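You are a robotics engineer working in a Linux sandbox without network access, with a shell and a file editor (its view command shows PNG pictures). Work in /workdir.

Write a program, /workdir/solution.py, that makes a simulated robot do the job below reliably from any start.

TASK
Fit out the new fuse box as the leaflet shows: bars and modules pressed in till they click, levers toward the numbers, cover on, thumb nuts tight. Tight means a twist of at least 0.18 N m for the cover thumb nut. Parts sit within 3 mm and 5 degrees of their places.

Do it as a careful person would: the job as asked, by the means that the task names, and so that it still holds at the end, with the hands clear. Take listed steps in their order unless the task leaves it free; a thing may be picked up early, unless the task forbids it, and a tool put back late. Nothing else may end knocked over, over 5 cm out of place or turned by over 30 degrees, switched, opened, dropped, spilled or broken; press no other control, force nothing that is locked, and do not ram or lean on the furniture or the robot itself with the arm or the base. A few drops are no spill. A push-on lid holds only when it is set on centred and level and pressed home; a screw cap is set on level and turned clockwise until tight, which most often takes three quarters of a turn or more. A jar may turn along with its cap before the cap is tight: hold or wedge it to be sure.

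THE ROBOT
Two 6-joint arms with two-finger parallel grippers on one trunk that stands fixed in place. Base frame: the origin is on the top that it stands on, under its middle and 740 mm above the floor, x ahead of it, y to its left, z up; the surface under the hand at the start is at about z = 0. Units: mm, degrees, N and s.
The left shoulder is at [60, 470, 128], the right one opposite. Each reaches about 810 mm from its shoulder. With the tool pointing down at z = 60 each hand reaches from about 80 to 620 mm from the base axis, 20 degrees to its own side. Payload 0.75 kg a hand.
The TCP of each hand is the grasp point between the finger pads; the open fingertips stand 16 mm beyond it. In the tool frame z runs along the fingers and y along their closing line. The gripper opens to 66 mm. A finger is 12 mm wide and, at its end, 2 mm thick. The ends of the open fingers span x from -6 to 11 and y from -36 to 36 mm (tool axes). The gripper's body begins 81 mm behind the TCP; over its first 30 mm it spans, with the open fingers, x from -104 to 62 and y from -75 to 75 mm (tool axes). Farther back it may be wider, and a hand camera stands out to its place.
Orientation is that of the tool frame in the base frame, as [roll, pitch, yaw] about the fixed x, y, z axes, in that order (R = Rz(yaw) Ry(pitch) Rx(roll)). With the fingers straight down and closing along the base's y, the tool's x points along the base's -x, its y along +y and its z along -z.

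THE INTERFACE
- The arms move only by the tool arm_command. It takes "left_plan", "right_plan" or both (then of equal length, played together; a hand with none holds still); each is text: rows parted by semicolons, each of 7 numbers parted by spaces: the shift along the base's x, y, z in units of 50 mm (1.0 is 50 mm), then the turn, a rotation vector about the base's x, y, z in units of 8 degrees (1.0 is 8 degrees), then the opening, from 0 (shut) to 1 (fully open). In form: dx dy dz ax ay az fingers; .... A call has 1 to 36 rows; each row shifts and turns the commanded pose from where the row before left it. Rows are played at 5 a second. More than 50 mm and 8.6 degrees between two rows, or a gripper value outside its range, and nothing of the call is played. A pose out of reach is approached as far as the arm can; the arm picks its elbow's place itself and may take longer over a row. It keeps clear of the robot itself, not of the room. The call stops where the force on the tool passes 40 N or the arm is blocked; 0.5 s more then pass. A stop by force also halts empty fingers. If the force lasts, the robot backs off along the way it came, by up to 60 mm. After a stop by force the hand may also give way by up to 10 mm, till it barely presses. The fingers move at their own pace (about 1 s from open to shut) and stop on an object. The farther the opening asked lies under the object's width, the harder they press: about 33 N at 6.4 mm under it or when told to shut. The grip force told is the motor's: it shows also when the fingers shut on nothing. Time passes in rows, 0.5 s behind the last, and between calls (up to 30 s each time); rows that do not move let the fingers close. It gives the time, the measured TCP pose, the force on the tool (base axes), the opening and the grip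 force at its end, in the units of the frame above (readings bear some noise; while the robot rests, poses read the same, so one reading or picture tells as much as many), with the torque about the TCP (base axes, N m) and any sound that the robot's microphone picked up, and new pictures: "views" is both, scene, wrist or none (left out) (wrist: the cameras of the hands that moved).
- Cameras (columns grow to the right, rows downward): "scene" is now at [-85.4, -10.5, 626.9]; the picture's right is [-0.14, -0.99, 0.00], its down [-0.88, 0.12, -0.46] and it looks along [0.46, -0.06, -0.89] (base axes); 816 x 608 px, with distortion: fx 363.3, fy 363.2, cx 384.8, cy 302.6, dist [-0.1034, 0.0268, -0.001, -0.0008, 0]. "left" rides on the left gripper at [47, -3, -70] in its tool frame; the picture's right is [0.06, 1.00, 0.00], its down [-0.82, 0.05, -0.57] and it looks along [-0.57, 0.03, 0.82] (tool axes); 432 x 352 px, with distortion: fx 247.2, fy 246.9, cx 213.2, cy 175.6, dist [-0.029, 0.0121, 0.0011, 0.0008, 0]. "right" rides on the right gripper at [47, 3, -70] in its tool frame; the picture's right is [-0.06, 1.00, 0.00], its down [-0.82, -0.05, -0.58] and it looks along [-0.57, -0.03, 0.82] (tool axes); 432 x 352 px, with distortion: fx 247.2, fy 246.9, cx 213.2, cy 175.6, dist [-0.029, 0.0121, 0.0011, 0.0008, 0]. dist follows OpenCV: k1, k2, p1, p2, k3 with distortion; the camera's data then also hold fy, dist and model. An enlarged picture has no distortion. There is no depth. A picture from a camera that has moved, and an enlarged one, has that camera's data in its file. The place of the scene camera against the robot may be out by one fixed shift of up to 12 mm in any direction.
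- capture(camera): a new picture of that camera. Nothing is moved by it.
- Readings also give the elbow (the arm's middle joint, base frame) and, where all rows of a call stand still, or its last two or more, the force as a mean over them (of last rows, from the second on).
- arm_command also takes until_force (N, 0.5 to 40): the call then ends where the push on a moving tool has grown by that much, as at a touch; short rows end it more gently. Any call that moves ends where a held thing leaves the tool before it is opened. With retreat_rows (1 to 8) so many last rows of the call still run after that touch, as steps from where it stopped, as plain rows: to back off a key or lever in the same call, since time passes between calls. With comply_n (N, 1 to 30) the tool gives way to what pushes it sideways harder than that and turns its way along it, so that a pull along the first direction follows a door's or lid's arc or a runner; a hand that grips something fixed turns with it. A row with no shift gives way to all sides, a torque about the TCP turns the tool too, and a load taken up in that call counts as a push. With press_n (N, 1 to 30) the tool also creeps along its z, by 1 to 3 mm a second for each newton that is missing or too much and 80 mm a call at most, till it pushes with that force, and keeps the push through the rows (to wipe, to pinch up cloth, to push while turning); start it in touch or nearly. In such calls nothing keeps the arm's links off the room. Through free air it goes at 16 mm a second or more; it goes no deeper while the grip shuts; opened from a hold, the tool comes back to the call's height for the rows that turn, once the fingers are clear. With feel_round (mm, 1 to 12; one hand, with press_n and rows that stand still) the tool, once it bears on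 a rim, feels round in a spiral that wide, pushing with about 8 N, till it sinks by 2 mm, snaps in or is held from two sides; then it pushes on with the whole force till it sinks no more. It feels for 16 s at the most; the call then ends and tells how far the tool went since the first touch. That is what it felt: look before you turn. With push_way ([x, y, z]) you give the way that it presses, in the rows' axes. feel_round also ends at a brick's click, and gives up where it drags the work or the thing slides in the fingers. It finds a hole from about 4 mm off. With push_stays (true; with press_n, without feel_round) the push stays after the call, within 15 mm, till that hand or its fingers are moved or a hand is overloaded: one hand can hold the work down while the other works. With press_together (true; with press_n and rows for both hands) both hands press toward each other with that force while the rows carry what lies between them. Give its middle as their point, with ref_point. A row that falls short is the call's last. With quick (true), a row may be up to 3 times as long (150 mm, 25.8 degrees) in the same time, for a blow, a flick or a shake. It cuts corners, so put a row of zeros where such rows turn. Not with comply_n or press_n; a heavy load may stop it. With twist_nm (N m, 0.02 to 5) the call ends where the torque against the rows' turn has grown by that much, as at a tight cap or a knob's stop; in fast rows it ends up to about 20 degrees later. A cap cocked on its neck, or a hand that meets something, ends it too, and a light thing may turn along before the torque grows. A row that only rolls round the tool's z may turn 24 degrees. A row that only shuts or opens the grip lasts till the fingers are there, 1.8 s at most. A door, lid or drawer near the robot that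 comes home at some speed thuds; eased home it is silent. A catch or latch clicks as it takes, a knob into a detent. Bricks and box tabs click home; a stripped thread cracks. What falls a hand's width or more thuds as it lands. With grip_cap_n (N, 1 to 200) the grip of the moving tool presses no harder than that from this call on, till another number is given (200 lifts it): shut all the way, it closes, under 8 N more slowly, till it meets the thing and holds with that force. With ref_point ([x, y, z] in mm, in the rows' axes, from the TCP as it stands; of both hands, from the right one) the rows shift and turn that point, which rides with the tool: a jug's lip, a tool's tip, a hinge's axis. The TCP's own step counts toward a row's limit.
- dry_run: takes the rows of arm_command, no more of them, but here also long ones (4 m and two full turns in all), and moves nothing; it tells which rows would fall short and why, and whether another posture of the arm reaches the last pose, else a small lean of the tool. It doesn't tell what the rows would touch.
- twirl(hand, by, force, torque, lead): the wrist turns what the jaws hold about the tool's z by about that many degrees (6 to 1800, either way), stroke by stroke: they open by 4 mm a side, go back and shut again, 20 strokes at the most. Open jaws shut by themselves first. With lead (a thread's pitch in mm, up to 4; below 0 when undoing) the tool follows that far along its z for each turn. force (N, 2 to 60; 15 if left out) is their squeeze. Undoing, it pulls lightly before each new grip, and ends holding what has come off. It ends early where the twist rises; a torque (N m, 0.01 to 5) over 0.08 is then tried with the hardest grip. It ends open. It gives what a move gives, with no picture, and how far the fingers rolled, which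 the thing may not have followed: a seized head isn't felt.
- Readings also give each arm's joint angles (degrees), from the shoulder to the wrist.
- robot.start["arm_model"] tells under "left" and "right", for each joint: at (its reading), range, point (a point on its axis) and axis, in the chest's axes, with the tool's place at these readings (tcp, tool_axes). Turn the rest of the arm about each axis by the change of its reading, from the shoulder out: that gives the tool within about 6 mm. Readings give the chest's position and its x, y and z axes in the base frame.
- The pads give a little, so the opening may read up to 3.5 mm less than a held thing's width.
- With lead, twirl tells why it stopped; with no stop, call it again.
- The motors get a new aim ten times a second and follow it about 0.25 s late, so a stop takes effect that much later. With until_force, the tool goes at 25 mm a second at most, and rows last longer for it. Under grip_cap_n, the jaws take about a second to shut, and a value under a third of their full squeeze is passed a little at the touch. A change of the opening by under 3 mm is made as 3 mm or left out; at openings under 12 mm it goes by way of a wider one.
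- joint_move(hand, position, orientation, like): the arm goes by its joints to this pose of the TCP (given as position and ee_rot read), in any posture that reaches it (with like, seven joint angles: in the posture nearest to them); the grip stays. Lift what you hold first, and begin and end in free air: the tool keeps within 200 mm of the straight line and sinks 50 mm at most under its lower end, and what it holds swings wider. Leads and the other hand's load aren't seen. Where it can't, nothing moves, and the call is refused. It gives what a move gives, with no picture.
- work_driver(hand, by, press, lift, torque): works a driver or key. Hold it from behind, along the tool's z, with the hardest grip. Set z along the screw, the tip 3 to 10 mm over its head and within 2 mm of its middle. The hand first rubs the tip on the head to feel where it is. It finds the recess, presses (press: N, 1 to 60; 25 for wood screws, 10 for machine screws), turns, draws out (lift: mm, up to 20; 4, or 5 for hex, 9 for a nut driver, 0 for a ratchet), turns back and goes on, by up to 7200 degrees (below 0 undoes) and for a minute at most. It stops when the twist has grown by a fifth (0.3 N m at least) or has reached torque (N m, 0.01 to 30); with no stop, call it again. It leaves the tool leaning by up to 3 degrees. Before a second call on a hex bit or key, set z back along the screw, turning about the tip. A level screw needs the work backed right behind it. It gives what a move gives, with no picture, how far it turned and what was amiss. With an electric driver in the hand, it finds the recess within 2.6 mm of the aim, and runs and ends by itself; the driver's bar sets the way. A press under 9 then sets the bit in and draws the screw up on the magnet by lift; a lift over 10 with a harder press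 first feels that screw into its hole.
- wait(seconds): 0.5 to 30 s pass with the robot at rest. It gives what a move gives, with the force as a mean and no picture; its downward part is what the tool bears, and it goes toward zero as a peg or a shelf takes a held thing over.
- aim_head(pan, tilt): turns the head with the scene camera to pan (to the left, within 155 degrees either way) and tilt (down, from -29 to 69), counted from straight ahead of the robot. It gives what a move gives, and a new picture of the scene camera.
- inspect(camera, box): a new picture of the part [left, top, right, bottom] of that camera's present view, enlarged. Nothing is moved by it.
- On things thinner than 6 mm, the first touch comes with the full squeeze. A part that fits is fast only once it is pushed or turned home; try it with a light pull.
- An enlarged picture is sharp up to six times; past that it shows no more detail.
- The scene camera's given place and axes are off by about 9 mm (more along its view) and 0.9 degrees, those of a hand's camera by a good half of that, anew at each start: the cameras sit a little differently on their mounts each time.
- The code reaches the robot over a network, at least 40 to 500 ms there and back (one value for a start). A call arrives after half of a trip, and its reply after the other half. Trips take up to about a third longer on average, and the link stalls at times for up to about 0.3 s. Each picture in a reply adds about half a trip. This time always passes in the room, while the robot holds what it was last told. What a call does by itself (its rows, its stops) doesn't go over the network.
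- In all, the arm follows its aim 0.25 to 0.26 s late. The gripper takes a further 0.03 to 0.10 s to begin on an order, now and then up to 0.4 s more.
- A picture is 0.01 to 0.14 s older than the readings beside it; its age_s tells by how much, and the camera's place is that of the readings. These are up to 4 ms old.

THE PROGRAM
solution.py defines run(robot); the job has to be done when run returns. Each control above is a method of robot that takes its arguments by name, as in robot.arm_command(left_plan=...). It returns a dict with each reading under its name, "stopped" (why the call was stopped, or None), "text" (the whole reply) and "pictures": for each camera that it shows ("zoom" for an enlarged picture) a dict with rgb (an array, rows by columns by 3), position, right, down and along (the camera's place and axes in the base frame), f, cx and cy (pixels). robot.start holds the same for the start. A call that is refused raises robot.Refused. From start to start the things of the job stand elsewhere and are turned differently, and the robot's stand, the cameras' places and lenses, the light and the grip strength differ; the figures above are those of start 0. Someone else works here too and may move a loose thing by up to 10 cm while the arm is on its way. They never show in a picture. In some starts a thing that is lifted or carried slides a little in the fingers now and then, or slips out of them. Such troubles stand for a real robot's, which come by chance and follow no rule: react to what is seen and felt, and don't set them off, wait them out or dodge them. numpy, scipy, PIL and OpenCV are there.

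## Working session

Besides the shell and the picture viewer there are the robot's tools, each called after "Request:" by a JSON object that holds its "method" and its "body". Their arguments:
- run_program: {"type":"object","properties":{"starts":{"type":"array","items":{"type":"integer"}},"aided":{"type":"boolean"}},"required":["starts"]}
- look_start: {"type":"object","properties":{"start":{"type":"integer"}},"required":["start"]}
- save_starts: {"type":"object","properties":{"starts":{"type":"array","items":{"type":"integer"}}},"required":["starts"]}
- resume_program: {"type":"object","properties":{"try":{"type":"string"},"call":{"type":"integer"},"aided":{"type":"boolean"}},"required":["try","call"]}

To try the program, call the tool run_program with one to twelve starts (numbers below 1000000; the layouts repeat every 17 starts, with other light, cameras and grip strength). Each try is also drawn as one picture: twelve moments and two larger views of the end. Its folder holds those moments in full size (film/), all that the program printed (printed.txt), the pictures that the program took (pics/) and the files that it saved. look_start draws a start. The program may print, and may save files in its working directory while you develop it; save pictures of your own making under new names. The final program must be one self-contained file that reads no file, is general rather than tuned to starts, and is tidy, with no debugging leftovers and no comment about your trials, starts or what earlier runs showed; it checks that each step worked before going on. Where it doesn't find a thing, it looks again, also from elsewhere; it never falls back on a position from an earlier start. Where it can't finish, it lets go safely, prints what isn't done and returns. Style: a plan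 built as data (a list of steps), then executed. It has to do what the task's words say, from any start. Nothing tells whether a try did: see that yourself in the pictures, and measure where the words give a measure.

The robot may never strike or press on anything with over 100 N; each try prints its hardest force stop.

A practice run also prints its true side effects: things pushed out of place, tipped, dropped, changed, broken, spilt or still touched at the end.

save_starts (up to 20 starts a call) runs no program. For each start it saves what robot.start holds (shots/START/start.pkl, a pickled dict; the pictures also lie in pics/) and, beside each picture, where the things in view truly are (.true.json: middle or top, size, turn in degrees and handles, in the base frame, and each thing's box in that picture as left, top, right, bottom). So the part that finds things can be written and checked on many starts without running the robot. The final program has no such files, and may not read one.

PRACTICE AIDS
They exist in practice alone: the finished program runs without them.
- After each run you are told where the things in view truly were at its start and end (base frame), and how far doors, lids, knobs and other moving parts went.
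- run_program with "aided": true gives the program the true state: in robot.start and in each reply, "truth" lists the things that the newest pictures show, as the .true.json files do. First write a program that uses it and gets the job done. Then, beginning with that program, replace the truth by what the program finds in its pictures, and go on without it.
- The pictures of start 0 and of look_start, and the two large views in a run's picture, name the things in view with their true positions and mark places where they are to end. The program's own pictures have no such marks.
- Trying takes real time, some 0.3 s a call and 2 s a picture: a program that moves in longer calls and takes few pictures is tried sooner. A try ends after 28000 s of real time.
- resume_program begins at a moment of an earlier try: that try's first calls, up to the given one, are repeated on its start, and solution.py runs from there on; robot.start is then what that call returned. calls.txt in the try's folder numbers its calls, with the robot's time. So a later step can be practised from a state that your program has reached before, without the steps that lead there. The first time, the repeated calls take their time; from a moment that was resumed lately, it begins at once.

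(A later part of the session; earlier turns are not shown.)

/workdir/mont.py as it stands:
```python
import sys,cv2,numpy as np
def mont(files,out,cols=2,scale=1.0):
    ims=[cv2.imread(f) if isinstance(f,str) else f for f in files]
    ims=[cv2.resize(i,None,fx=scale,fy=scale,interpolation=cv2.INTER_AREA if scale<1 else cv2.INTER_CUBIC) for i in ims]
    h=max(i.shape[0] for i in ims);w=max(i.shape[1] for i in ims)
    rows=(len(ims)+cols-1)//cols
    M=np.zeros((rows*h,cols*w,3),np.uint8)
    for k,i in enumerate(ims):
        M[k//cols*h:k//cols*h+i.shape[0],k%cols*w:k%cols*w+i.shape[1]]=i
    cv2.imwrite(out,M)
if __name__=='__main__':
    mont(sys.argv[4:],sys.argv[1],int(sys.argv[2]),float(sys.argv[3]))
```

```bash
cd /workdir; cat src/f_planning.py src/g_table.py
```

```text
# ---------------------------------------------------------------------------
# Room to move in
# ---------------------------------------------------------------------------

CELL, MAP_LOW, MAP_SHAPE = 2.5, np.array([-350.0, -1200.0]), (470, 960)
LEVELS = np.r_[0:100:3, 102:320:12, 700]
LEVEL_AT = np.searchsorted(LEVELS, np.arange(701), side="right") - 1
FIXTURES = [(Shape([rod("steel", 0, 0, 52, 0, 40), block("steel", -150, 28, -28, 28, 0, 700)]), np.eye(4)),
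            *((Shape([rod("dark", 0, 0, 112, 0, 22), rod("dark", 0, 0, 68, 0, 180)]), shift(*place[:2])) for place in SHOULDERS.values())]


def cells_of(points):
    return np.clip((points[..., :2] - MAP_LOW) / CELL + 0.5, 0, np.array(MAP_SHAPE) - 1).astype(np.int32)


def relief(things):
    """The height of the things over each cell of the table."""
    heights = np.zeros(MAP_SHAPE, np.float32)
    for shape, T in things:
        for vertices, _ in shape.pieces:
            points = apply(T, vertices)
            cells = cells_of(points)
            low, high = cells.min(0), cells.max(0) + 1
            patch = np.zeros(high - low, np.float32)
            cv2.fillConvexPoly(patch, cv2.convexHull((cells - low)[:, ::-1].copy()), float(points[:, 2].max()))
            heights[low[0]:high[0], low[1]:high[1]] = np.maximum(heights[low[0]:high[0], low[1]:high[1]], patch)
    return heights


class Room:
    """Tells how far points are from all that stands on the table; everything counts as reaching down to it."""

    def __init__(self, heights):
        self.distances = np.zeros((len(LEVELS), *MAP_SHAPE), np.uint8)
        below = np.full(MAP_SHAPE, 200.0, np.float32)
        for index, level in enumerate(LEVELS):
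            beside = np.minimum(cv2.distanceTransform(np.uint8(heights <= level), cv2.DIST_L2, 3), 100) * CELL
            below = np.minimum(np.clip(beside - CELL / 2, 0, 200), below + 1.5 * (level - LEVELS[max(index - 1, 0)]))
            self.distances[index] = below

    def round(self, poses, points):
        """For each pose, the least distance of the points that ride with it, and the height of the lowest."""
        points = apply(np.float32(poses), points).astype(np.float32)
        cells, levels = cells_of(points), LEVEL_AT[np.clip(points[..., 2], 0, 700).astype(np.int32)]
        return self.distances[levels, cells[..., 0], cells[..., 1]].min(-1).astype(float), points[..., 2].min(-1)

    def for_hand(self, tools, opening):
        """The room round the fingers, and round the gripper's body."""
        round_fingers, lowest_finger = self.round(tools, finger_cloud(opening))
        round_body, lowest = self.round(tools, GRIPPER_BODY.cloud)
        return np.where(lowest_finger > 0.5, round_fingers, 0), np.minimum(round_body, 1.5 * lowest)

    def for_forearm(self, shoulder, q):
        return self.round(joint_frames(shoulder, q)[3], np.outer(np.arange(0, 301, 30), (0, 0, 1)))[0] - 38


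@lru_cache(maxsize=None)
def finger_cloud(opening):
    return Shape(finger_pieces(opening, whole=True), 7).cloud


def passage(arm, room, end):
    """Joint angles for a way to `end` that keeps the hand and its load clear of everything."""
    def clearance(path):
        tools = tool_pose(arm.shoulder, path)
        rooms = [*room.for_hand(tools, max(round(arm.width), round(arm.opening))), room.for_forearm(arm.shoulder, path)]
        if arm.load:
            rooms += room.round(tools @ arm.load.in_hand, arm.load.shape.cloud)
        return np.minimum(np.min(rooms, 0), 3 * joint_margin(path) + 24)

    def tucked(q, share):
        return q + share * (np.r_[q[0], TUCKED[1:5], q[5]] - q)

    start, shares = arm.joints, (0, 0.2, 0.4, 0.7, 1, 1.3)
    ways = [[start, tucked(start, a), tucked(end, b), end] for a, b in sorted(itertools.product(shares, shares), key=sum)]
    for _ in range(120):
        first, last = tucked(start, RANDOM.uniform(0, 1.2)), tucked(end, RANDOM.uniform(0, 1.2))
        between = tucked(start + RANDOM.uniform(0, 1, 6) * (end - start), 1) + RANDOM.normal(0, 1, 6) * (10, 15, 15, 10, 10, 40)
        ways.append([start, first, between, last, end])
    at_ends, best = clearance(np.array([start, end])), (-np.inf, None)
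    for corners in ways:
        path = joint_steps(arm.shoulder, corners, 12.0, 4.0)
        count = np.arange(len(path))
        wanted = np.minimum(28, np.minimum(at_ends[0] + 2 * count, at_ends[1] + 2 * count[::-1]) - 3)
        best = max(best, ((clearance(path) - wanted).min(), corners), key=lambda way: way[0])
        if best[0] >= 0:
            break
    if best[0] < -18:
        raise Trouble(f"there is no free way for the {arm.hand} arm")
    return joint_steps(arm.shoulder, best[1])


# ---------------------------------------------------------------------------
# Routes: how a part gets to its seat, by way of other places on the table where one grip won't do
# ---------------------------------------------------------------------------

@dataclass
class Leg:
    """One arm takes the part with one grip and brings it to a pose."""
    arm: Arm
    grip: Grip
    to: np.ndarray
    final: bool
    cost: float


def shortfall(value, least, ample):
    """A cost that rises from 0 to 1 as the value sinks from ample to least, and has no end below that."""
    return np.where(value < least, np.inf, np.clip((ample - value) / (ample - least), 0, 1) ** 2)


def grip_costs(arm, grip, poses, room, lift, at_seat=False):
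    """How awkward it is for an arm to have this grip on a part at each of the poses."""
    tools = poses @ grip.T
    q = joints_for(arm.shoulder, tools)
    margin = np.minimum(joint_margin(q), joint_margin(joints_for(arm.shoulder, raised(tools, lift))) + 2)
    costs = np.where(tools[:, 2, 2] < -0.3, 3 * shortfall(margin, 3, 16), np.inf)
    fine = np.isfinite(costs)
    if fine.any():
        round_fingers, round_body = room.for_hand(tools[fine], grip.opening)
        costs[fine] += 6 * shortfall(np.minimum(round_body, room.for_forearm(arm.shoulder, q[fine])), 6, 24)
        costs[fine] += (wrist_reach(q[fine]) / 560) ** 4 + (tools[fine, 2, 2] + 1) * 3
        if not at_seat:
            costs[fine] += 6 * shortfall(round_fingers, 2, 14)
    return costs


def resting_places(kind, room, count=450):
    """Free poses on the table, and the cost of their lack of room."""
    places = RANDOM.uniform((40, -640, 0), (560, 640, 0), (8 * count, 3))
    rests = kind.rests[RANDOM.integers(len(kind.rests), size=len(places)) * (RANDOM.random(len(places)) < 0.75)]
    poses = pose(places) @ turn(2, RANDOM.uniform(0, 360, len(places))) @ rests
    costs = 3 * shortfall(room.round(poses, kind.shape.cloud)[0], 10, 35)
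    chosen = np.argsort(costs + RANDOM.uniform(0, 3, len(costs)))[:min(count, np.isfinite(costs).sum())]
    return poses[chosen], costs[chosen]


def route(arms, step, start, seat, room, failed=()):
    """The first leg of the best way for a part from its pose to its seat. `failed` lists grips to be shunned."""
    kind, holds = step.kind, list(itertools.product(arms, step.kind.grips))
    places, cramped = resting_places(kind, room)
    seats = seat @ turn(2, np.array(kind.symmetries, float))
    at_start = np.array([grip_costs(arm, grip, start[None], room, 45)[0] + 4 * failed.count(grip) for arm, grip in holds])
    at_seats = np.array([grip_costs(arm, grip, seats, room, step.lift, True) + grip.seat_cost for arm, grip in holds])
    per_leg = np.array([12 + grip.cost for _, grip in holds])
    direct = at_start + per_leg + at_seats.min(1)
    costs, ends = at_seats, seats
    if direct.min() > 24:
        at_places = np.array([grip_costs(arm, grip, places, room, 70) for arm, grip in holds])
        onward = at_seats.min(1)
        for _ in range(4):
            from_place = (at_places + (per_leg + onward)[:, None]).min(0) + cramped
            onward = np.minimum(onward, (at_places + from_place).min(1, initial=np.inf))
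        costs, ends = np.hstack([at_seats, at_places + from_place]), np.vstack([seats, places])
    total = (at_start + per_leg)[:, None] + costs + size(ends[:, :3, 3] - start[:3, 3]) / 400
    hold, end = np.unravel_index(total.argmin(), total.shape)
    if not np.isfinite(total[hold, end]):
        raise Trouble("no grip brings it toward its seat")
    return Leg(*holds[hold], ends[end], end < len(seats), total[hold, end])


# ---------------------------------------------------------------------------
# What lies where, as the head's camera sees it
# ---------------------------------------------------------------------------

PARKED = np.array([12.0, -35.0, 113.0, 0.0, 35.0, 0.0])
ROUGHLY_ON_TABLE, ON_TABLE = spreads(10, 10, 9, 1.1, 1.1, 3), spreads(6, 6, 2, 0.7, 0.7, 4)
LINKS = {0: Shape([block("dark", -32, 32, -52, 52, -60, 28)]),
         1: Shape([block("dark", -22, 22, -24, 24, 0, 300), block("dark", -35, 100, -62, 62, 250, 345)]),
         3: Shape([block("dark", -40, 40, -45, 45, 0, 330)]), 6: Shape(GRIPPER_BODY.pieces + finger_pieces(66, 4, True))}
POLE = Shape([rod("steel", 0, 0, 56, 0, 20), loft("steel", (-30, 30, -30, 30, 0), (-140, -80, -28, 28, 400))])
ARM_FOOT = Shape([rod("dark", 0, 0, 114, 0, 20), rod("dark", 0, 0, 70, 0, 80), block("dark", -220, 0, -75, 75, 0, 50)])


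def park(arms, room=None):
    """Folds the arms up and back, out of the head's sight. Without a map they draw straight back first."""
    for arm in arms:
        start = arm.joints
        parked = np.r_[PARKED[0] * arm.side, PARKED[1:5], np.clip(start[5], -100, 100)]
        if np.abs(start - parked)[:5].max() > 8:
            back = np.r_[start[0], -25, 95, 0, 75, start[5]]
            arm.follow(passage(arm, room, parked) if room else joint_steps(arm.shoulder, [start, back, parked]), 0)


class Table:
    """The poses of the base, the leaflets and the loose parts, and the heights of all else."""

    def __init__(self, robot, arms):
        self.robot, self.arms = robot, arms
        self.correction = np.eye(4)
        self.base, self.leaflets, self.loose, self.seated = None, [], {}, []
        self.clutter = np.zeros(MAP_SHAPE, np.float32)
        self.view, (self.pan, self.tilt) = None, robot.start["head pan, tilt"]
        self.pans = (self.pan, 42.0, -42.0)

    @property
    def box(self):
        """The base with the parts that are seated on it, as one shape."""
        return assembly(tuple(self.seated))

    def things(self, without=None):
        found = [(self.box, self.base)] * (self.base is not None)
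        return found + [(step.kind.shape, T) for step, T in self.loose.items() if step is not without]

    def scenery(self):
        """The leaflets and the robot itself."""
        found = [(LEAFLET.shape, T) for T in self.leaflets] + [(POLE, np.eye(4))]
        for arm in self.arms:
            frames = joint_frames(arm.shoulder, arm.joints)
            found += [(ARM_FOOT, shift(*arm.shoulder[:2]))] + [(shape, frames[index]) for index, shape in LINKS.items()]
        return found

    def room(self, without=None):
        things = self.things(without) + FIXTURES + [(LEAFLET_STEPS, T) for T in self.leaflets]
        return Room(np.maximum(self.clutter, relief(things)))

    def look(self, points=None):
        """The whole view of the head's camera, or an enlarged one round some points."""
        lens = self.robot.start["pictures"]["scene"]
        corner = np.array(lens["rgb"].shape[1::-1], float)
        low, high = np.zeros(2), corner
        if points is not None:
            flat = (self.view.project(points) - self.view.centre) / self.view.f
            radial = np.minimum(np.sum(flat ** 2, 1, keepdims=True), 2.0)
            pixels = flat * (1 + lens["dist"][0] * radial + lens["dist"][1] * radial ** 2) * lens["f"] + (lens["cx"], lens["cy"])
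            extent = corner * np.clip(((np.ptp(pixels, axis=0) + 24) / corner).max(), 1 / 5, 1)
            low = np.clip((pixels.min(0) + pixels.max(0) - extent) / 2, 0, corner - extent)
            high = low + extent
        picture = self.robot.inspect(camera="scene", box=[int(value) for value in (*low, *high)])["pictures"]["zoom"]
        return View(picture, camera_pose(picture) @ self.correction)

    def find(self, kind, without=None, hint=None, effort=1):
        """The fit of a thing that is not yet accounted for, or None. A hint is tried before searching."""
        taken = self.things(without) + self.scenery()
        occupied, views = relief(taken[:len(self.things(without)) + len(self.leaflets)]) > 0, []

        def tried(T):
            middle = apply(T, kind.shape.middle)
            if occupied[tuple(cells_of(middle))]:
                return 0.0, None
            if not any(size(middle - seen) < 20 for seen, _ in views):
                views.append((middle, self.look(apply(T, kind.shape.vertices))))
            return judged(min(views, key=lambda entry: size(entry[0] - middle))[1], kind, T, taken)

        def rank(entry):
            """Between poses that look the same, the hint's holds, or else the first way of lying."""
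            score, fit = entry
            if fit and hint is not None and size(difference(fit.T, hint)[3:]) < 30:
                return score + 0.06
            return score - 0.04 * (bool(fit) and fit.T[2, 0] < -0.5)

        score, fit = (0.0, None) if hint is None else tried(hint)
        if score < GOOD_MATCH:
            score, fit = max([(score, fit), *map(tried, search(self.view, kind, taken, effort))], key=rank)
        if fit:
            score, fit = max([(score, fit), *map(tried, kind.lookalikes(fit.T))], key=rank)
        note("find", kind.colour, round(score, 2), effort)
        return fit if score > (GOOD_MATCH if effort == 1 else FAIR_MATCH) else None

    def find_parts(self, steps):
        """Looks for the parts of these steps: the plainest first, since each one found explains some of the picture."""
        steps = sorted(steps, key=lambda step: (step.kind is not COVER, step.kind.colour in ("white", "dark"), step.kind is NUT))
        hints = {step: self.loose.pop(step, None) for step in steps}
        for effort in (1, 2, 3):
            for step in steps:
                fit = None if step in self.loose else self.find(step.kind, hint=hints[step], effort=effort)
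                if fit:
                    self.loose[step] = step.kind.levelled(fit.T)

    def face(self, pan):
        """Turns the head, unless it looks that way, and takes a new picture."""
        if abs(pan - self.pan) > 1:
            self.robot.aim_head(pan=pan, tilt=self.tilt)
        self.pan = pan
        self.view = self.look()

    def find_leaflets(self):
        """Adds the leaflets in view that stand within reach."""
        for _ in range(3):
            taken = self.things() + self.scenery()
            found = [T for T in search(self.view, LEAFLET, taken, 2)
                     if T[0, 3] < TABLE_HIGH[0] and all(abs(T[1, 3] - other[1, 3]) > 410 for other in self.leaflets)]
            if not found or resemblance(self.view, LEAFLET.shape, found[0][None], np.float32(~self.view.silhouette(taken)), 1.5) < 0.24:
                break
            prior = spreads(8, 8, 1, 0.3, 0.3, 2)
            fits = [sight(self.view, LEAFLET.shape, T, prior, taken) for T in found[:3] if size(T[:3, 3] - found[0][:3, 3]) < 40]
            self.leaflets.append(LEAFLET.levelled(max(fits, key=lambda fit: fit.quality).T))

    def map_clutter(self, views):
        """Whatever else hides the table may reach as high over each cell as it does in the pictures."""
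        points = np.dstack([MAP_LOW + CELL * np.moveaxis(np.indices(MAP_SHAPE), 0, -1), np.zeros(MAP_SHAPE)])
        self.clutter, seen, levels = np.zeros(MAP_SHAPE, np.float32), points[..., 0] < 0, np.arange(0, 270, 5)
        for view in views:
            wooden = (view.likeness(0) > 0.3) & (view.tone[..., 0] - view.tone[..., 2] > 0.19)
            other = np.uint8((view.ground == 0) & ~wooden & ~view.silhouette(self.things() + self.scenery(), 5))
            other = cv2.morphologyEx(cv2.morphologyEx(other, cv2.MORPH_OPEN, np.ones((2, 2))), cv2.MORPH_CLOSE, np.ones((7, 7)))
            other = np.float32(cv2.dilate(other, np.ones((3, 3))))
            fresh = view.shows(view.project(points), 12) & ~seen
            cells = np.argwhere(fresh & (sample(other, view.project(points)) > 0.5))
            for part in np.array_split(cells, 1 + len(cells) // 10000) if len(cells) else ():
                columns = view.project(points[tuple(part.T)][:, None] + np.outer(levels, (0, 0, 1)))
                covered = (sample(other, columns) > 0.5) | ~view.shows(columns, 0)
                self.clutter[tuple(part.T)] = 8 + 5 * np.cumprod(covered, 1).sum(1)
            seen |= fresh
        self.clutter[~seen] = 100


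FAIR_MATCH, GOOD_MATCH = 0.3, 0.36


def judged(view, kind, T, others):
    """Fits a thing near T; gives a score for its edges and colours, and the fit."""
    others = [(shape, P) for shape, P in others if in_line(view, shape, P, kind.shape, T)]
    fit = sight(view, kind.shape, T, *((ROUGHLY_ON_TABLE, others, 4) if kind is BASE else (ON_TABLE, others, 1)))
    return fit.quality * np.sqrt(max(colour_match(view, kind.shape, fit.T, others), 0.0)), fit


def in_line(view, shape, T, other, P):
    """Whether two things could overlap in a view."""
    a, b = view.project(apply(T, shape.vertices)), view.project(apply(P, other.vertices))
    return bool(np.all(a.min(0) < b.max(0) + 10) and np.all(b.min(0) < a.max(0) + 10))


@lru_cache(maxsize=None)
def assembly(steps):
    return Shape(BASE.shape.pieces + [(apply(step.seat, vertices), colour)
                                      for step in steps for vertices, colour in step.kind.shape.pieces], 2.5)
```

```bash
cd /workdir; cat src/h_calibration.py src/i_job.py lib.py solution.py; ls runs; ls runs/022_start48 | head -80
```

```text
# ---------------------------------------------------------------------------
# Calibration: the errors of the joints' readings and of the cameras' places, from views of the base and the fingers
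# ---------------------------------------------------------------------------

HEAD_ERRORS = (9, 9, 12, 0.9, 0.9, 0.9)
ARM_ERRORS = (0.8, 0.8, 0.8, 2.5, 2.0, 4.0, 4, 4, 4, 0.6, 0.6, 0.6, 1.5, 1.5, 1.5)


class Sighting:
    """The pose of a thing in a camera's frame. `stated` is the head camera's stated pose, or the joints' readings."""

    def __init__(self, fit, arm=None, stated=None):
        self.arm, self.stated, self.T = arm, stated, inverse(fit.view.T) @ fit.T
        axes = np.kron(np.eye(2), fit.view.T[:3, :3])
        spread = np.linalg.inv(axes.T @ fit.information @ axes + spreads(50, 50, 50, 10, 10, 10))
        spread += swayed(np.zeros(3), self.T, evenly(0.4, 0.15)) + np.diag([0.04] * 3 + [0.02] * 3)
        self.weights = np.linalg.inv(np.linalg.cholesky(spread))


class Calibration:
    def __init__(self, table, base_fit):
        self.table, self.base = table, BASE.levelled(base_fit.T)
        self.sightings = [Sighting(base_fit, stated=base_fit.view.T @ inverse(table.correction))]
        self.errors = np.r_[50, 50, 10, HEAD_ERRORS, ARM_ERRORS, ARM_ERRORS]
        self.values = np.zeros(len(self.errors))

    def adopt(self, values):
        self.table.base, self.table.correction = self.base @ shift(*values[:2]) @ turn(2, values[2]), from_vector(values[3:9])
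        for arm, own in zip(self.table.arms, values[9:].reshape(2, -1)):
            arm.offsets, arm.mount, arm.shoulder = own[:6], moved(arm.read_mount, own[6:12]), SHOULDERS[arm.hand] + own[12:]

    def misfits(self, values):
        self.adopt(values)
        misfits = []
        for seen in self.sightings:
            if seen.arm is None:
                expected = inverse(seen.stated @ self.table.correction) @ self.table.base
            elif seen.stated is None:
                expected = inverse(seen.arm.mount)
            else:
                expected = inverse(tool_pose(seen.arm.shoulder, seen.stated + seen.arm.offsets) @ seen.arm.mount) @ self.table.base
            misfit = seen.weights @ difference(expected, seen.T)
            misfits.append(misfit / (1 + misfit @ misfit / 30) ** 0.35)
        return np.concatenate([values / self.errors, *misfits])

    def solve(self):
        self.values = least_squares(self.misfits, self.values, x_scale=self.errors, max_nfev=15, ftol=1e-3).x
        self.adopt(self.values)

    def viewpoints(self, arm, room, count):
        """Postures from which the hand's camera sees the base, as unlike each other as can be."""
        distance = RANDOM.uniform(220, 560, 4000)
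        bearing, slant, roll = RANDOM.uniform((0, 0, 0), (360, 52, 360), (len(distance), 3)).T
        aside = turn(0, RANDOM.uniform(-18, 0, len(distance))) @ turn(1, RANDOM.uniform(-8, 8, len(distance)))
        cameras = raised(self.table.base, 30) @ turn(2, bearing) @ turn(1, slant) @ shift(z=distance) @ DOWN @ turn(2, roll) @ aside
        tools = cameras @ inverse(arm.mount)
        q = joints_for(arm.shoulder, tools)
        good = np.flatnonzero((joint_margin(q) > 10) & (tools[:, 2, 2] < -0.4) & (wrist_reach(q) > 150))
        good = good[np.minimum(np.min(room.for_hand(tools[good], 66), 0), room.for_forearm(arm.shoulder, q[good])) > 40]
        good = good[np.argsort(distance[good])[:max(60, len(good) // 3)]]
        chosen, scaled = [0], q[good] / (25, 25, 25, 25, 20, 70)
        while len(chosen) < min(count, len(good)):
            chosen.append(size(scaled[:, None] - scaled[chosen]).min(1).argmax())
        return sorted(q[good[chosen]], key=lambda joints: joints[5]) if len(good) else []

    def measure(self, arm, room):
        seen = 0
        for posture, opening in zip(self.viewpoints(arm, room, 8), itertools.cycle((66, 40, 20))):
            arm.opening = opening
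            arm.follow(passage(arm, room, posture), 3)
            view, read = arm.look()
            tool, width = view.T @ inverse(arm.mount), round(arm.width * 2) / 2
            doubt = swayed(view.eye, self.table.base, evenly(8, 3.5) if seen < 2 else evenly(3, 1.2)) + np.diag([9, 9, 9, 1, 1, 1])
            base = sight(view, BASE.shape, self.table.base, np.linalg.inv(doubt), [(fingers(width), tool)], 4 if seen < 2 else 2)
            tips = sight(view, Shape(finger_pieces(width), 0.7), tool, np.linalg.inv(swayed(view.eye, tool, evenly(4, 0.6))))
            note("calibration", round(base.quality, 2), round(tips.quality, 2), difference(base.T, self.table.base), view=view,
                 draw=[(BASE.shape, base.T), (Shape(finger_pieces(width), 0.7), tips.T)])
            if tips.quality > 0.4:
                self.sightings.append(Sighting(tips, arm))
            if base.quality > 0.3:
                self.sightings.append(Sighting(base, arm, read))
                seen += 1
            self.solve()
        if seen < 3:
            raise Trouble(f"the {arm.hand} hand's camera does not find the base")


# ---------------------------------------------------------------------------
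# The job
# ---------------------------------------------------------------------------

@dataclass
class Load:
    """A part in a hand, and its pose in the tool's frame."""
    step: Step
    grip: Grip
    in_hand: np.ndarray

    @property
    def shape(self):
        return self.step.kind.shape


class Job:
    def __init__(self, robot):
        self.robot, self.arms = robot, [Arm(robot, hand) for hand in SHOULDERS]
        self.table = Table(robot, self.arms)
        self.failed_grips = []

    # Getting to know the table

    def prepare(self):
        table = self.table
        park(self.arms)
        base = self.find_base()
        calibration = Calibration(table, base)
        calibration.solve()
        self.survey()
        room = table.room()
        for arm in self.arms:
            calibration.measure(arm, room)
            park([arm], room)
        note("calibrated", calibration.values, table.base[:3, 3])
        self.survey()

    def find_base(self):
        for effort, pan in itertools.product((2, 4), self.table.pans):
            self.table.face(pan)
            fit = self.table.find(BASE, effort=effort)
            if fit:
                return fit
        raise Trouble("the base is not found")

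    def survey(self):
        table, views = self.table, []
        table.leaflets = []
        for pan in table.pans:
            table.face(pan)
            table.find_leaflets()
            table.find_parts([step for step in PLAN if step not in table.seated and (not views or step not in table.loose)])
            views.append(table.view)
            note("survey", pan, len(table.leaflets), view=table.view, draw=table.things() + [(LEAFLET.shape, T) for T in table.leaflets])
        table.map_clutter(views)
        table.face(table.pans[0])

    def look_again(self, step):
        """Has the head find the part anew, and any other that is no longer where it was."""
        table = self.table
        park(self.arms, table.room())
        for pan in table.pans:
            table.face(pan)
            table.find_parts([step])
            if step in table.loose:
                return
        raise Trouble("it is not found")

    # Moving parts

    def hover(self, arm, T, heights, room):
        """Goes to the greatest height over a pose that the arm can reach."""
        park([other for other in self.arms if other is not arm], room)
        postures = joints_for(arm.shoulder, raised(T, np.array(heights, float)))
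        if joint_margin(postures).max() < -2:
            raise Trouble("the place is out of reach")
        arm.follow(passage(arm, room, postures[np.argmax(joint_margin(postures) > min(2, joint_margin(postures).max() - 0.01))]), 2)

    def rise(self, arm, height):
        tool = arm.tool
        heights = np.arange(height, 0, -5.0)
        heights = heights[joint_margin(joints_for(arm.shoulder, raised(tool, heights))) > -3]
        if len(heights):
            arm.glide(raised(tool, heights[0]), rest=0)

    def sight_loose(self, arm, step, T, doubt):
        """The pose of a loose part near T, as the hand's camera sees it."""
        view, _ = arm.look()
        kind, tool = step.kind, view.T @ inverse(arm.mount)
        others = [(shape, P) for shape, P in self.table.things(step) if in_line(view, shape, P, kind.shape, T)]
        others.append((fingers(round(arm.width)), tool))
        level = raised(kind.levelled(T), np.clip(T[2, 3] - kind.levelled(T)[2, 3], -4, 4))
        prior = spreads(doubt, doubt, 2.0, 0.6, 0.6, 0.2 if kind is NUT else doubt * 0.7)
        fit = sight(view, kind.shape, level, prior, others, 2 if doubt > 3 else 1)
        colours = colour_match(view, kind.shape, fit.T, others)
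        note("loose", step.name, fit.quality, colours, difference(fit.T, T), view=view, draw=[(kind.shape, fit.T), others[-1]])
        if fit.quality * np.sqrt(max(colours, 0)) < 0.2:
            raise Trouble("it is not where it was seen")
        return fit.T

    def sight_load(self, arm, view, doubt=1.0):
        """Sees how the part sits in the hand."""
        load, tool = arm.load, view.T @ inverse(arm.mount)
        if abs(arm.width - load.grip.width + 1) > 4.5:
            arm.load = None
            raise Trouble("it is not between the fingers")
        T, others = tool @ load.in_hand, [(fingers(round(arm.width)), tool)]
        held = spreads(1.5 * doubt, 0.6, 1.5 * doubt, 0.8, 3 * doubt, 0.8, axes=tool)
        prior = np.linalg.inv(swayed(apply(tool, FINGER_END), T, held))
        fit = sight(view, load.shape, T, prior, others)
        note("load", fit.quality, arm.width, difference(inverse(tool) @ fit.T, load.in_hand), view=view, draw=[(load.shape, fit.T), others[0]])
        load.in_hand = inverse(tool) @ fit.T
        return fit

    def pick(self, step, arm, grip):
        table = self.table
        T, arm.opening = table.loose[step], grip.opening
        self.hover(arm, T @ grip.T, (90, 75, 60, 45), table.room())
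        for height, doubt in ((28, 6), (10, 2), (0, 1.5)):
            T = self.sight_loose(arm, step, T, doubt)
            arm.reach(raised(T @ grip.T, height), 2.5 if height > 10 else 1.2)
            note("at", height, difference(arm.tool, raised(T @ grip.T, height)), arm.reply[arm.hand + "_force"])
        T = self.sight_loose(arm, step, T, 1.5)
        note("grip", difference(inverse(T) @ arm.tool, grip.T))
        arm.set_opening(0)
        arm.load = Load(step, grip, inverse(arm.tool) @ T)
        arm.load.in_hand[1, 3] = inverse(grip.T)[1, 3]
        table.loose[step] = step.kind.levelled(T)
        self.rise(arm, 85)
        self.sight_load(arm, arm.look()[0], 2)
        del table.loose[step]

    def set_down(self, arm, T):
        load, table = arm.load, self.table
        self.hover(arm, T @ inverse(load.in_hand), (70, 55, 40), table.room())
        self.sight_load(arm, arm.look()[0], 2)
        tool = T @ inverse(load.in_hand)
        arm.reach(raised(tool, 10), 2.5)
        arm.glide(raised(tool, -3), step=4, touching=True)
        note("down", difference(arm.tool, tool), arm.reply[arm.hand + "_force"])
        arm.set_opening(load.grip.opening)
        arm.load, table.loose[load.step] = None, T
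        arm.glide(raised(tool, 25), step=12)
        self.rise(arm, 55)
        table.loose[load.step] = load.step.kind.levelled(self.sight_loose(arm, load.step, T, 4))

    def fetch(self, step):
        """Brings the part, by way of other places if need be, into a hand that can seat it."""
        table = self.table
        for _ in range(6):
            leg = route(self.arms, step, table.loose[step], table.base @ step.seat, table.room(step), self.failed_grips)
            note("leg", step.name, leg.arm.hand, step.kind.grips.index(leg.grip), leg.cost, leg.final, leg.to[:3, 3], leg.to[2, :3])
            self.pick(step, leg.arm, leg.grip)
            if leg.final:
                return leg
            self.set_down(leg.arm, leg.to)
        raise Trouble("it does not get nearer to its seat")

    # Seating parts

    def sight_base(self, arm, view, doubt):
        table, tool = self.table, view.T @ inverse(arm.mount)
        others = [(fingers(round(arm.width)), tool)] + ([(arm.load.shape, tool @ arm.load.in_hand)] if arm.load else [])
        prior = spreads(doubt, doubt, doubt, 0.5, 0.5, doubt / 3)
        fit = sight(view, table.box, self.seen_base, prior, others, 2 if doubt > 2 else 1)
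        note("base", fit.quality, difference(fit.T, self.seen_base), view=view, draw=[(table.box, fit.T), *others])
        if fit.quality < 0.25:
            raise Trouble("the base is not where it was seen")
        self.seen_base = fit.T
        return fit.T

    def offset(self, arm, seat, doubt=1.5):
        """How far the held part is off its seat, in the base's axes."""
        view, _ = arm.look()
        part = self.sight_load(arm, view).T
        return difference(inverse(self.sight_base(arm, view, doubt)) @ part, seat)

    def line_up(self, arm, seat, wanted, within):
        """Brings the held part to a shift from its seat."""
        for _ in range(4):
            goal = self.seen_base @ pose(wanted) @ seat @ inverse(arm.load.in_hand)
            arm.glide(goal, rest=2, step=15) if size(difference(goal, arm.tool)[:3]) > 7 else arm.nudge(goal)
            off = self.offset(arm, seat) - np.r_[wanted, 0, 0, 0]
            note("line", np.array(wanted), off)
            if size(off[:2]) < within and abs(off[2]) < 3 and size(off[3:]) < 1.2:
                break

    def approach(self, leg):
        """Brings the held part over its seat. A module comes down well beside its neighbour."""
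        arm, table = leg.arm, self.table
        step, seat = arm.load.step, inverse(table.base) @ leg.to
        self.seen_base = table.base
        aside = 5.0 * (step.fastening == "module" and any(done.fastening == "module" for done in table.seated))
        self.hover(arm, table.base @ shift(aside) @ seat @ inverse(arm.load.in_hand), step.lift + np.array([12, 6, 0]), table.room())
        off = self.offset(arm, seat, 4)
        note("hover", off)
        self.line_up(arm, seat, (aside, 0, step.lift), 2.0)
        self.line_up(arm, seat, (aside, 0, step.clear + 12), 2.5)
        return seat

    def lower(self, arm, seat, clear):
        """Lines the part up and lets it down; gives its offset from the seat."""
        self.line_up(arm, seat, (0, 0, clear), 0.9)
        arm.glide(raised(arm.tool, -clear - 1.5), step=5, rest=2, touching=True)
        off = self.offset(arm, seat)
        note("lowered", off, arm.reply[arm.hand + "_force"], arm.clicked)
        return off
"""dev: load the sources into one namespace"""
import os;os.environ['OPENBLAS_NUM_THREADS']='1'
import glob,pickle,time,sys
for f in sorted(glob.glob('/workdir/src/*.py')): exec(compile(open(f).read(),f,'exec'))
from mont import mont
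cv2.setNumThreads(1)
np.set_printoptions(suppress=True,linewidth=200,precision=2)
def draw(view,things,scale=2,crop=None,others=(),r=12):
    im=cv2.resize(view.rgb[:,:,::-1],None,fx=scale,fy=scale,interpolation=cv2.INTER_CUBIC)
    for k,(sh,T) in enumerate(things):
        o=Outline(view,sh,T,[t for t in things if t[1] is not T]+list(others),5000)
        for u,v in (o.pixels+0.5)*scale-0.5: cv2.circle(im,(int(u*16),int(v*16)),r,[(255,0,255),(0,255,0),(255,128,0),(0,0,255)][k%4],-1,cv2.LINE_AA,4)
    if crop is not None:
        sh,T=things[0];uv=view.project(apply(T,sh.vertices))*scale;a=np.maximum(uv.min(0)-crop,0).astype(int);b=(uv.max(0)+crop).astype(int)
        im=im[a[1]:b[1],a[0]:b[0]]
    return im
def oldlog(s): return pickle.load(open(sorted(glob.glob(f'/workdir/runs/0[01]?_start{s}/log.pkl'))[-1],'rb'))
KINDS={s.name:s.kind for s in PLAN}
TN={'neutral terminal bar':['neutral bar'],'earth terminal bar':['earth bar'],'main switch':['main switch'],'earth leakage switch':['earth leakage switch'],'blank module':['blank module'],'fuse box cover':['cover'],
    'circuit breaker':[c+' breaker' for c in ('yellow','blue','orange','green','purple')],'cover thumb nut':['first thumb nut','second thumb nut'],'fuse box base':['base'],'fuse box leaflet':['leaflet']}
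KINDS['base']=BASE;KINDS['leaflet']=LEAFLET
def truth_poses(truth):
    out={};cnt={}
    for t in truth:
        if t['name'] not in TN: continue
        k=cnt.get(t['name'],0);cnt[t['name']]=k+1;n=TN[t['name']][k];kind=KINDS[n];x,y,z=t['centre'];yaw=t['yaw']
        if t['tilt']<45: T=shift(x,y,t['foot_top_z'][0])@turn(2,yaw)
        elif 'bar' in n: T=shift(x,y,z)@turn(2,yaw)@turn(0,90)@shift(z=-11.5)
        else: T=shift(x,y,z)@turn(2,yaw+180)@turn(1,-90)@shift(z=-t['size'][2]/2)
        out[n]=T
    return out
class FakeRobot:
    def __init__(s,n):
        d=glob.glob(f'/workdir/runs/01[23]_start{n}')[0];s.S=pickle.load(open(d+'/survey.pkl','rb'));s.start=s.S['start'];s.big=cv2.imread(d+'/big.jpg')[:,:,::-1];s.n=0
        s.arms=[Arm(s,h) for h in('left','right')]
        for a in s.arms: a.reply=s.S['reply']
        s.truth=truth_poses(s.start['truth'])
    def inspect(s,camera,box):
        s.n+=1
        if box[2]-box[0]>800: return {'pictures':{'zoom':s.S['full']}}
        c=s.start['pictures']['scene'];Kb=s.S['Kb'];l,t,r,b=box
        p=cv2.undistortPoints(np.array([[[l,t],[r,t],[l,b],[r,b]]],float),np.array([[c['f'],0,c['cx']],[0,c['f'],c['cy']],[0,0,1]]),c['dist'],P=Kb)[:,0] if 0 else cv2.undistortPoints(np.array([[l,t],[r,t],[l,b],[r,b]],float)[:,None],np.array([[c['f'],0,c['cx']],[0,c['f'],c['cy']],[0,0,1]]),c['dist'],P=Kb)[:,0]
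        lo,hi=p.min(0),p.max(0);k=816/(hi-lo)[0]
        im=cv2.warpAffine(s.big,np.array([[k,0,-lo[0]*k],[0,k,-lo[1]*k]]),(816,606))
        return {'pictures':{'zoom':dict(s.S['full'],rgb=im,f=Kb[0,0]*k,cx=(Kb[0,2]-lo[0])*k,cy=(Kb[1,2]-lo[1])*k)}}
SURV=[34,36,38,40,41,42,44,47,48,50]
NOTE={'n':0,'robot':None,'quiet':False}
def note(*a,view=None,draw=None,**k):
    NOTE['n']+=1;r=NOTE['robot']
    line=' '.join(('%.2f'%x if isinstance(x,float) else str(np.round(x,1)) if isinstance(x,np.ndarray) else str(x)) for x in a)
    if r is None:
        if not NOTE['quiet']: print(line)
        return
    with open('log.txt','a') as f: f.write('%d c%d t%.0f %s\n'%(NOTE['n'],r.calls,r.time,line))
    if view is not None:
        cv2.imwrite('n%04d.jpg'%NOTE['n'],globals()['draw'](view,draw or [],2,r=12),[cv2.IMWRITE_JPEG_QUALITY,85])
        pickle.dump(dict(png=cv2.imencode('.png',view.rgb)[1],f=view.f,centre=view.centre,T=view.T,poses=[T for _,T in draw or []]),open('n%04d.pkl'%NOTE['n'],'wb'))
def noted(path):
    d=pickle.load(open(path,'rb'));v=View(dict(rgb=cv2.imdecode(d['png'],1),f=d['f'],cx=d['centre'][0],cy=d['centre'][1]),d['T']);return v,d['poses']
class Spy:
    """counts calls, keeps truth"""
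    def __init__(s,robot): s._r=robot;s.calls=0;s.time=robot.start.get('time_s',0);s.start=robot.start;s.Refused=robot.Refused;NOTE['robot']=s
    def __getattr__(s,n):
        def call(**k):
            out=getattr(s._r,n)(**k);s.calls+=1;s.time=out.get('time_s',s.time)
            if 'text' in out and n!='inspect':
                with open('replies.txt','a') as f: f.write('c%d %s %s\n%s\n'%(s.calls,n,{a:(b if not isinstance(b,str) else b.count(';')+1) for a,b in k.items()},out['text']))
            return out
        return call
    def truth(s,cam='scene'): return truth_poses(s.capture(camera=cam).get('truth',[]))
def save(job,tag):
    t=job.table;r=NOTE['robot']
    S=dict(arms=[dict(offsets=a.offsets,shoulder=a.shoulder,mount=a.mount,read_mount=a.read_mount,opening=a.opening,lead=a.lead,reply={k:v for k,v in a.reply.items() if k!='pictures'},
        load=a.load and (PLAN.index(a.load.step),a.load.step.kind.grips.index(a.load.grip),a.load.in_hand)) for a in job.arms],start=r.start,
        table=dict(correction=t.correction,base=t.base,leaflets=t.leaflets,clutter=t.clutter,pan=t.pan,tilt=t.tilt,pans=t.pans),loose={PLAN.index(s):T for s,T in t.loose.items()},seated=[PLAN.index(s) for s in t.seated],
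        calls=r.calls,seen_base=getattr(job,'seen_base',None))
    pickle.dump(S,open(f'state_{tag}.pkl','wb'));note('STATE',tag,'call',r.calls)
def restore(robot,path):
    S=pickle.load(open(path,'rb'));robot.start=S['start'];robot.calls=S['calls'];job=Job(robot)
    for a,d in zip(job.arms,S['arms']):
        a.__dict__.update(d)
        if d['load']: st=PLAN[d['load'][0]];a.load=Load(st,st.kind.grips[d['load'][1]],d['load'][2])
    job.table.__dict__.update(S['table']);job.table.loose={PLAN[k]:T for k,T in S['loose'].items()};job.table.seated=[PLAN[k] for k in S['seated']];job.seen_base=S['seen_base']
    return job
import sys; sys.path.insert(0,'/workdir')
from lib import *
def run(robot):
    robot=Spy(robot);job=restore(robot,'/workdir/runs/014_start48/state_prep.pkl')
    for st in PLAN[4:7]:
        leg=job.fetch(st);arm=leg.arm;seat=job.approach(leg);off=job.lower(arm,seat,st.clear)
        for F in (8,14,20,26,32):
            c=arm.press(apply(job.seen_base,seat[:3,3]),F);note('>> press',F,c,job.offset(arm,seat),arm.reply['right_force'],arm.reply['stopped'])
            if c: break
        arm.set_opening(leg.grip.opening);arm.load=None;job.table.seated.append(st);job.rise(arm,40)
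    st=PLAN[0];save(job,'three')
    leg=job.fetch(st);save(job,'bar');arm=leg.arm;seat=job.approach(leg);off=job.lower(arm,seat,st.clear)
    for F in (8,14,20,26,32):
        c=arm.press(apply(job.seen_base,seat[:3,3]),F);note('>> press',F,c,job.offset(arm,seat),arm.reply[arm.hand+'_force'],arm.reply['stopped'])
        if c: break
002_start1
003_start4
004_start4
005_start4
006_start17
006_start18
006_start19
007_start20
007_start21
007_start22
007_start23
007_start24
007_start25
007_start26
008_start27
008_start30
008_start31
009_start28
009_start29
009_start32
009_start33
010_start28
010_start29
011_start32
011_start33
012_start44
012_start47
013_start34
013_start36
013_start38
013_start40
013_start41
013_start42
013_start48
013_start50
014_start48
015_start17
015_start19
015_start22
016_start17
017_start48
018_start48
019_start48
020_start17
021_start17
021_start34
022_start48
calls.txt
film
film.png
log.txt
n0002.jpg
n0002.pkl
n0004.jpg
n0004.pkl
n0006.jpg
n0006.pkl
n0008.jpg
n0008.pkl
n0010.jpg
n0010.pkl
n0011.jpg
n0011.pkl
n0012.jpg
n0012.pkl
n0014.jpg
n0014.pkl
n0015.jpg
n0015.pkl
n0017.jpg
n0017.pkl
n0018.jpg
n0018.pkl
n0020.jpg
n0020.pkl
n0021.jpg
n0021.pkl
n0023.jpg
n0023.pkl
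n0024.jpg
n0024.pkl
n0026.jpg
n0026.pkl
n0027.jpg
n0027.pkl
n0029.jpg
n0029.pkl
n0030.jpg
n0030.pkl
n0032.jpg
n0032.pkl
n0033.jpg
n0033.pkl
n0035.jpg
n0035.pkl
n0036.jpg
n0036.pkl
n0039.jpg
n0039.pkl
n0041.jpg
n0041.pkl
n0043.jpg
n0043.pkl
n0045.jpg
n0045.pkl
n0047.jpg
n0047.pkl
n0048.jpg
n0048.pkl
n0049.jpg
n0049.pkl
n0051.jpg
n0051.pkl
n0052.jpg
n0052.pkl
n0054.jpg
n0054.pkl
n0055.jpg
n0055.pkl
n0057.jpg
n0057.pkl
n0058.jpg
n0058.pkl
n0060.jpg
n0060.pkl
n0061.jpg
n0061.pkl
```

```bash
cd /workdir/runs/022_start48; grep -vE ' (load|base) ' log.txt; cd /workdir; python3 mont.py view/m.png 3 0.6 runs/022_start48/n0161.jpg runs/022_start48/n0163.jpg runs/022_start48/n0026.jpg runs/022_start48/n0060.jpg runs/022_start48/n0061.jpg runs/022_start48/n0021.jpg
```

```text
1 c111 t161 leg yellow breaker right 1 13.93 True [262.5 -22.7  23.3] [0. 0. 1.]
2 c113 t169 loose yellow breaker 0.51 0.78 [-0.3 -0.  -0.9 -0.  -0.1  0.4]
3 c114 t171 at 28 [-0.7 -0.2 -0.2 -0.  -0.1 -0.2] [-0.3, 1.2, 2.0]
4 c115 t171 loose yellow breaker 0.51 0.74 [-0.5  0.1 -0.3  0.3  0.4 -0.1]
5 c116 t173 at 10 [-0.4  0.8  0.3  0.1 -0.2 -0.2] [0.1, -0.3, 1.8]
6 c117 t173 loose yellow breaker 0.49 0.77 [-0.   0.2 -0.2  0.   0.  -0.1]
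7 c118 t174 at 0 [ 0.  -0.2  0.3 -0.2  0.3 -0. ] [-0.3, -0.1, 1.0]
8 c119 t174 loose yellow breaker 0.45 0.69 [ 0.2 -0.1  0.3 -0.1 -0.   0.1]
9 c119 t174 grip [ 0.3 -0.2 -0.  -0.4  0.  -0.1]
13 c124 t181 hover [ 2.3 -3.  98.7  0.2 -0.4 -0.1]
16 c126 t183 line [ 0.  0. 82.] [ 0.8 -0.7  1.   0.1  0.6 -0.4]
19 c128 t185 line [ 0.  0. 30.] [ 0.6  4.2 -3.9  0.8 -1.2  0. ]
22 c130 t187 line [ 0.  0. 30.] [ 0.1 -1.4 -2.9  0.3 -0.1  0.2]
25 c132 t188 line [ 0  0 18] [ 3.4 -1.9 -2.2 -0.2 -0.4  0.3]
28 c134 t190 line [ 0  0 18] [-0.7  0.2  2.2  0.2  0.2 -0.3]
31 c136 t192 lowered [-0.5 -0.   5.7  0.1  0.5 -0.5] [-0.8, -0.7, 7.5] False
34 c138 t195 >> press 8 False [-0.  -0.3  4.4  0.   0.4 -0.5] [1.7, 2.6, -6.8] None
37 c140 t198 >> press 14 True [ 0.8 -0.1  1.6  0.2  0.4 -0.3] [-0.4, -1.7, -9.5] None
38 c142 t200 leg blue breaker right 0 13.05 True [263.  -40.7  23.3] [0. 0. 1.]
39 c144 t207 loose blue breaker 0.47 0.76 [ 0.7 -0.4 -0.3 -0.2 -0.3  0.4]
40 c145 t209 at 28 [-0.5 -1.6 -0.   0.2  0.2 -0.1] [0.4, 0.2, 1.7]
41 c146 t209 loose blue breaker 0.48 0.82 [-0.2  0.4 -0.3  0.2  0.1  0. ]
42 c147 t210 at 10 [ 0.1  0.6 -0.7  0.   0.1 -0.2] [0.4, 0.4, 0.8]
43 c148 t210 loose blue breaker 0.45 0.83 [-0.4  0.1 -0.3  0.2  0.2 -0. ]
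44 c149 t212 at 0 [-0.2  0.3  0.9 -0.3 -0.2 -0.1] [0.3, 0.1, 1.7]
45 c150 t212 loose blue breaker 0.43 0.83 [ 0.   0.1  0.5 -0.1  0.   0.1]
46 c150 t212 grip [-0.2 -0.2  0.5  0.1 -0.2 -0.2]
50 c155 t218 hover [ 0.4  0.9 96.   0.8 -1.6 -0.2]
53 c157 t219 line [ 5.  0. 82.] [-0.2  1.7  0.1  0.  -0.4 -0.2]
56 c159 t222 line [ 5.  0. 30.] [ 0.6  1.3  0.9 -0.2  1.   0.1]
59 c161 t223 line [ 0  0 18] [ 1.2  0.6  0.  -0.1 -0.7  0.2]
62 c163 t225 line [ 0  0 18] [-9.6  1.6 -0.  -0.  11.8  1.1]
65 c165 t227 line [ 0  0 18] [-1.1  0.5  1.8  0.1  1.3  0.8]
68 c167 t229 line [ 0  0 18] [ 9.7 -0.1 -2.2  0.1 -8.2 -1.4]
71 c169 t231 lowered [ 5.5 -0.2  8.   1.1 -8.3 -1.2] [-0.5, 2.8, 15.3] False
74 c171 t234 >> press 8 False [ 5.9 -0.9  8.9  1.  -8.  -0. ] [-0.8, -3.0, -2.7] None
77 c173 t236 >> press 14 False [ 4.4 -1.2  9.8  1.8 -6.5  0.2] [0.8, 0.9, -1.2] None
80 c175 t239 >> press 20 False [ 4.3 -0.5  8.7  1.8 -6.1  0.7] [0.8, 0.5, -1.7] None
83 c177 t242 >> press 26 False [ 11.4  -0.5   9.2   2.1 -10.6  -0.1] [0.1, 0.4, -1.4] None
86 c179 t245 >> press 32 False [ 13.8  -1.9   8.6   3.5 -14.1   0.2] [-1.0, -1.8, -2.3] None
87 c181 t248 leg orange breaker right 0 13.54 True [263.5 -58.7  23.3] [0. 0. 1.]
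88 c183 t252 loose orange breaker 0.50 0.81 [-0.1 -0.6 -1.4 -0.6 -0.4  0.4]
89 c184 t254 at 28 [ 1.8 -0.5 -0.4 -0.   0.1  0.4] [0.7, -0.7, 1.9]
90 c185 t254 loose orange breaker 0.49 0.85 [-0.4  0.6 -0.5  0.4  0.1  0.1]
91 c186 t256 at 10 [-0.1 -0.   0.  -0.   0.1  0.1] [0.1, 0.2, 0.9]
92 c187 t256 loose orange breaker 0.48 0.81 [-0.2 -0.1 -0.   0.1  0.2 -0. ]
93 c188 t257 at 0 [-0.7  0.1  0.9  0.2 -0.  -0.4] [0.5, 1.1, 1.2]
94 c189 t257 loose orange breaker 0.47 0.87 [-0.1  0.2  0.2 -0.1  0.   0. ]
95 c189 t257 grip [ 0.1 -0.6  0.7  0.2  0.3 -0.5]
99 c194 t264 hover [12.  -1.4 83.1  2.3  0.1 -0.2]
102 c196 t266 line [ 5.  0. 82.] [ 2.6  2.6 -0.6  0.8 -0.1 -0.3]
105 c198 t268 line [ 5.  0. 82.] [ 0.1  0.4  0.4  1.  -0.4  0.2]
108 c200 t270 line [ 5.  0. 30.] [-6.8  4.6 10.   0.9  3.6  0.8]
111 c202 t271 line [ 5.  0. 30.] [-6.5  3.9  0.1  0.5  8.6 -1.5]
114 c204 t273 line [ 5.  0. 30.] [-0.1 -3.4 -8.5 -0.5  0.6  0.4]
117 c206 t274 line [ 5.  0. 30.] [-1.   2.6  0.9  0.9  0.5  0.4]
120 c208 t276 line [ 0  0 18] [-1.4  1.7  2.8  0.5  0.4 -0.7]
123 c210 t278 line [ 0  0 18] [-1.4  1.3  1.4  0.1  0.9 -0.2]
126 c212 t280 line [ 0  0 18] [ 1.7  2.8 -2.2  1.2  0.1  0.6]
129 c214 t282 line [ 0  0 18] [-0.1  0.8  1.2  0.2 -0.2 -0.2]
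132 c216 t284 lowered [13.   6.1 -1.1 -0.9 -8.2 -0.7] [-0.9, -6.1, 6.6] False
135 c218 t286 >> press 8 False [ 12.9   5.8  -0.2  -1.6 -11.4   0.3] [1.0, -1.7, -0.9] None
138 c220 t289 >> press 14 False [ 13.7   5.7  -0.2  -1.7 -12.6   0.9] [-1.0, -3.3, 1.0] None
141 c222 t292 >> press 20 False [ 18.    2.1   2.3   0.  -16.1   2.3] [0.3, 0.6, -1.3] None
144 c224 t295 >> press 26 False [ 20.    2.1   2.7   0.6 -17.9   3.9] [2.7, 1.9, 0.3] None
147 c226 t298 >> press 32 False [ 18.9   1.7   2.6   0.2 -18.5   2.9] [0.6, -2.0, -0.8] None
148 c228 t300 STATE three call 228
149 c228 t300 leg neutral bar left 15 40.61 False [438.1 365.5   7. ] [0. 1. 0.]
150 c231 t310 loose neutral bar 0.66 0.75 [ 1.8  0.5 -0.3 -0.1  0.2 -0.1]
151 c232 t312 at 28 [-2.   0.3  0.2  0.   0.2  0.1] [0.7, -0.8, 1.0]
152 c233 t312 loose neutral bar 0.73 0.82 [-0.4 -0.2  0.7 -0.3  0.5 -0. ]
153 c234 t313 at 10 [-0.6 -0.3  0.1  0.2  0.1  0. ] [-0.3, 0.0, 0.4]
154 c235 t313 loose neutral bar 0.72 0.85 [ 0.1  0.1  0.2 -0.3  0.4  0.1]
155 c236 t315 at 0 [-0.3  0.1  1.2 -0.3  0.  -0.1] [0.3, -0.3, 2.2]
156 c237 t315 loose neutral bar 0.66 0.83 [-0.1  0.   0.2  0.2  0.  -0. ]
157 c237 t315 grip [ 0.2  1.  -0.   0.4 -0.1 -0.3]
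160 c244 t326 down [ 0.3 -0.4  1.  -0.2 -0.5 -0.2] [-2.5, -0.7, 9.0]
161 c248 t331 loose neutral bar 0.57 0.75 [ 1.1 -0.2  1.1  0.1 -0.1 -0.3]
162 c248 t331 leg neutral bar left 34 28.41 False [ 67.9 198.9   0. ] [0. 0. 1.]
163 c251 t342 loose neutral bar 0.66 0.00 [-0.   0.3 -0.2 -0.2 -0.1  1.9]
```

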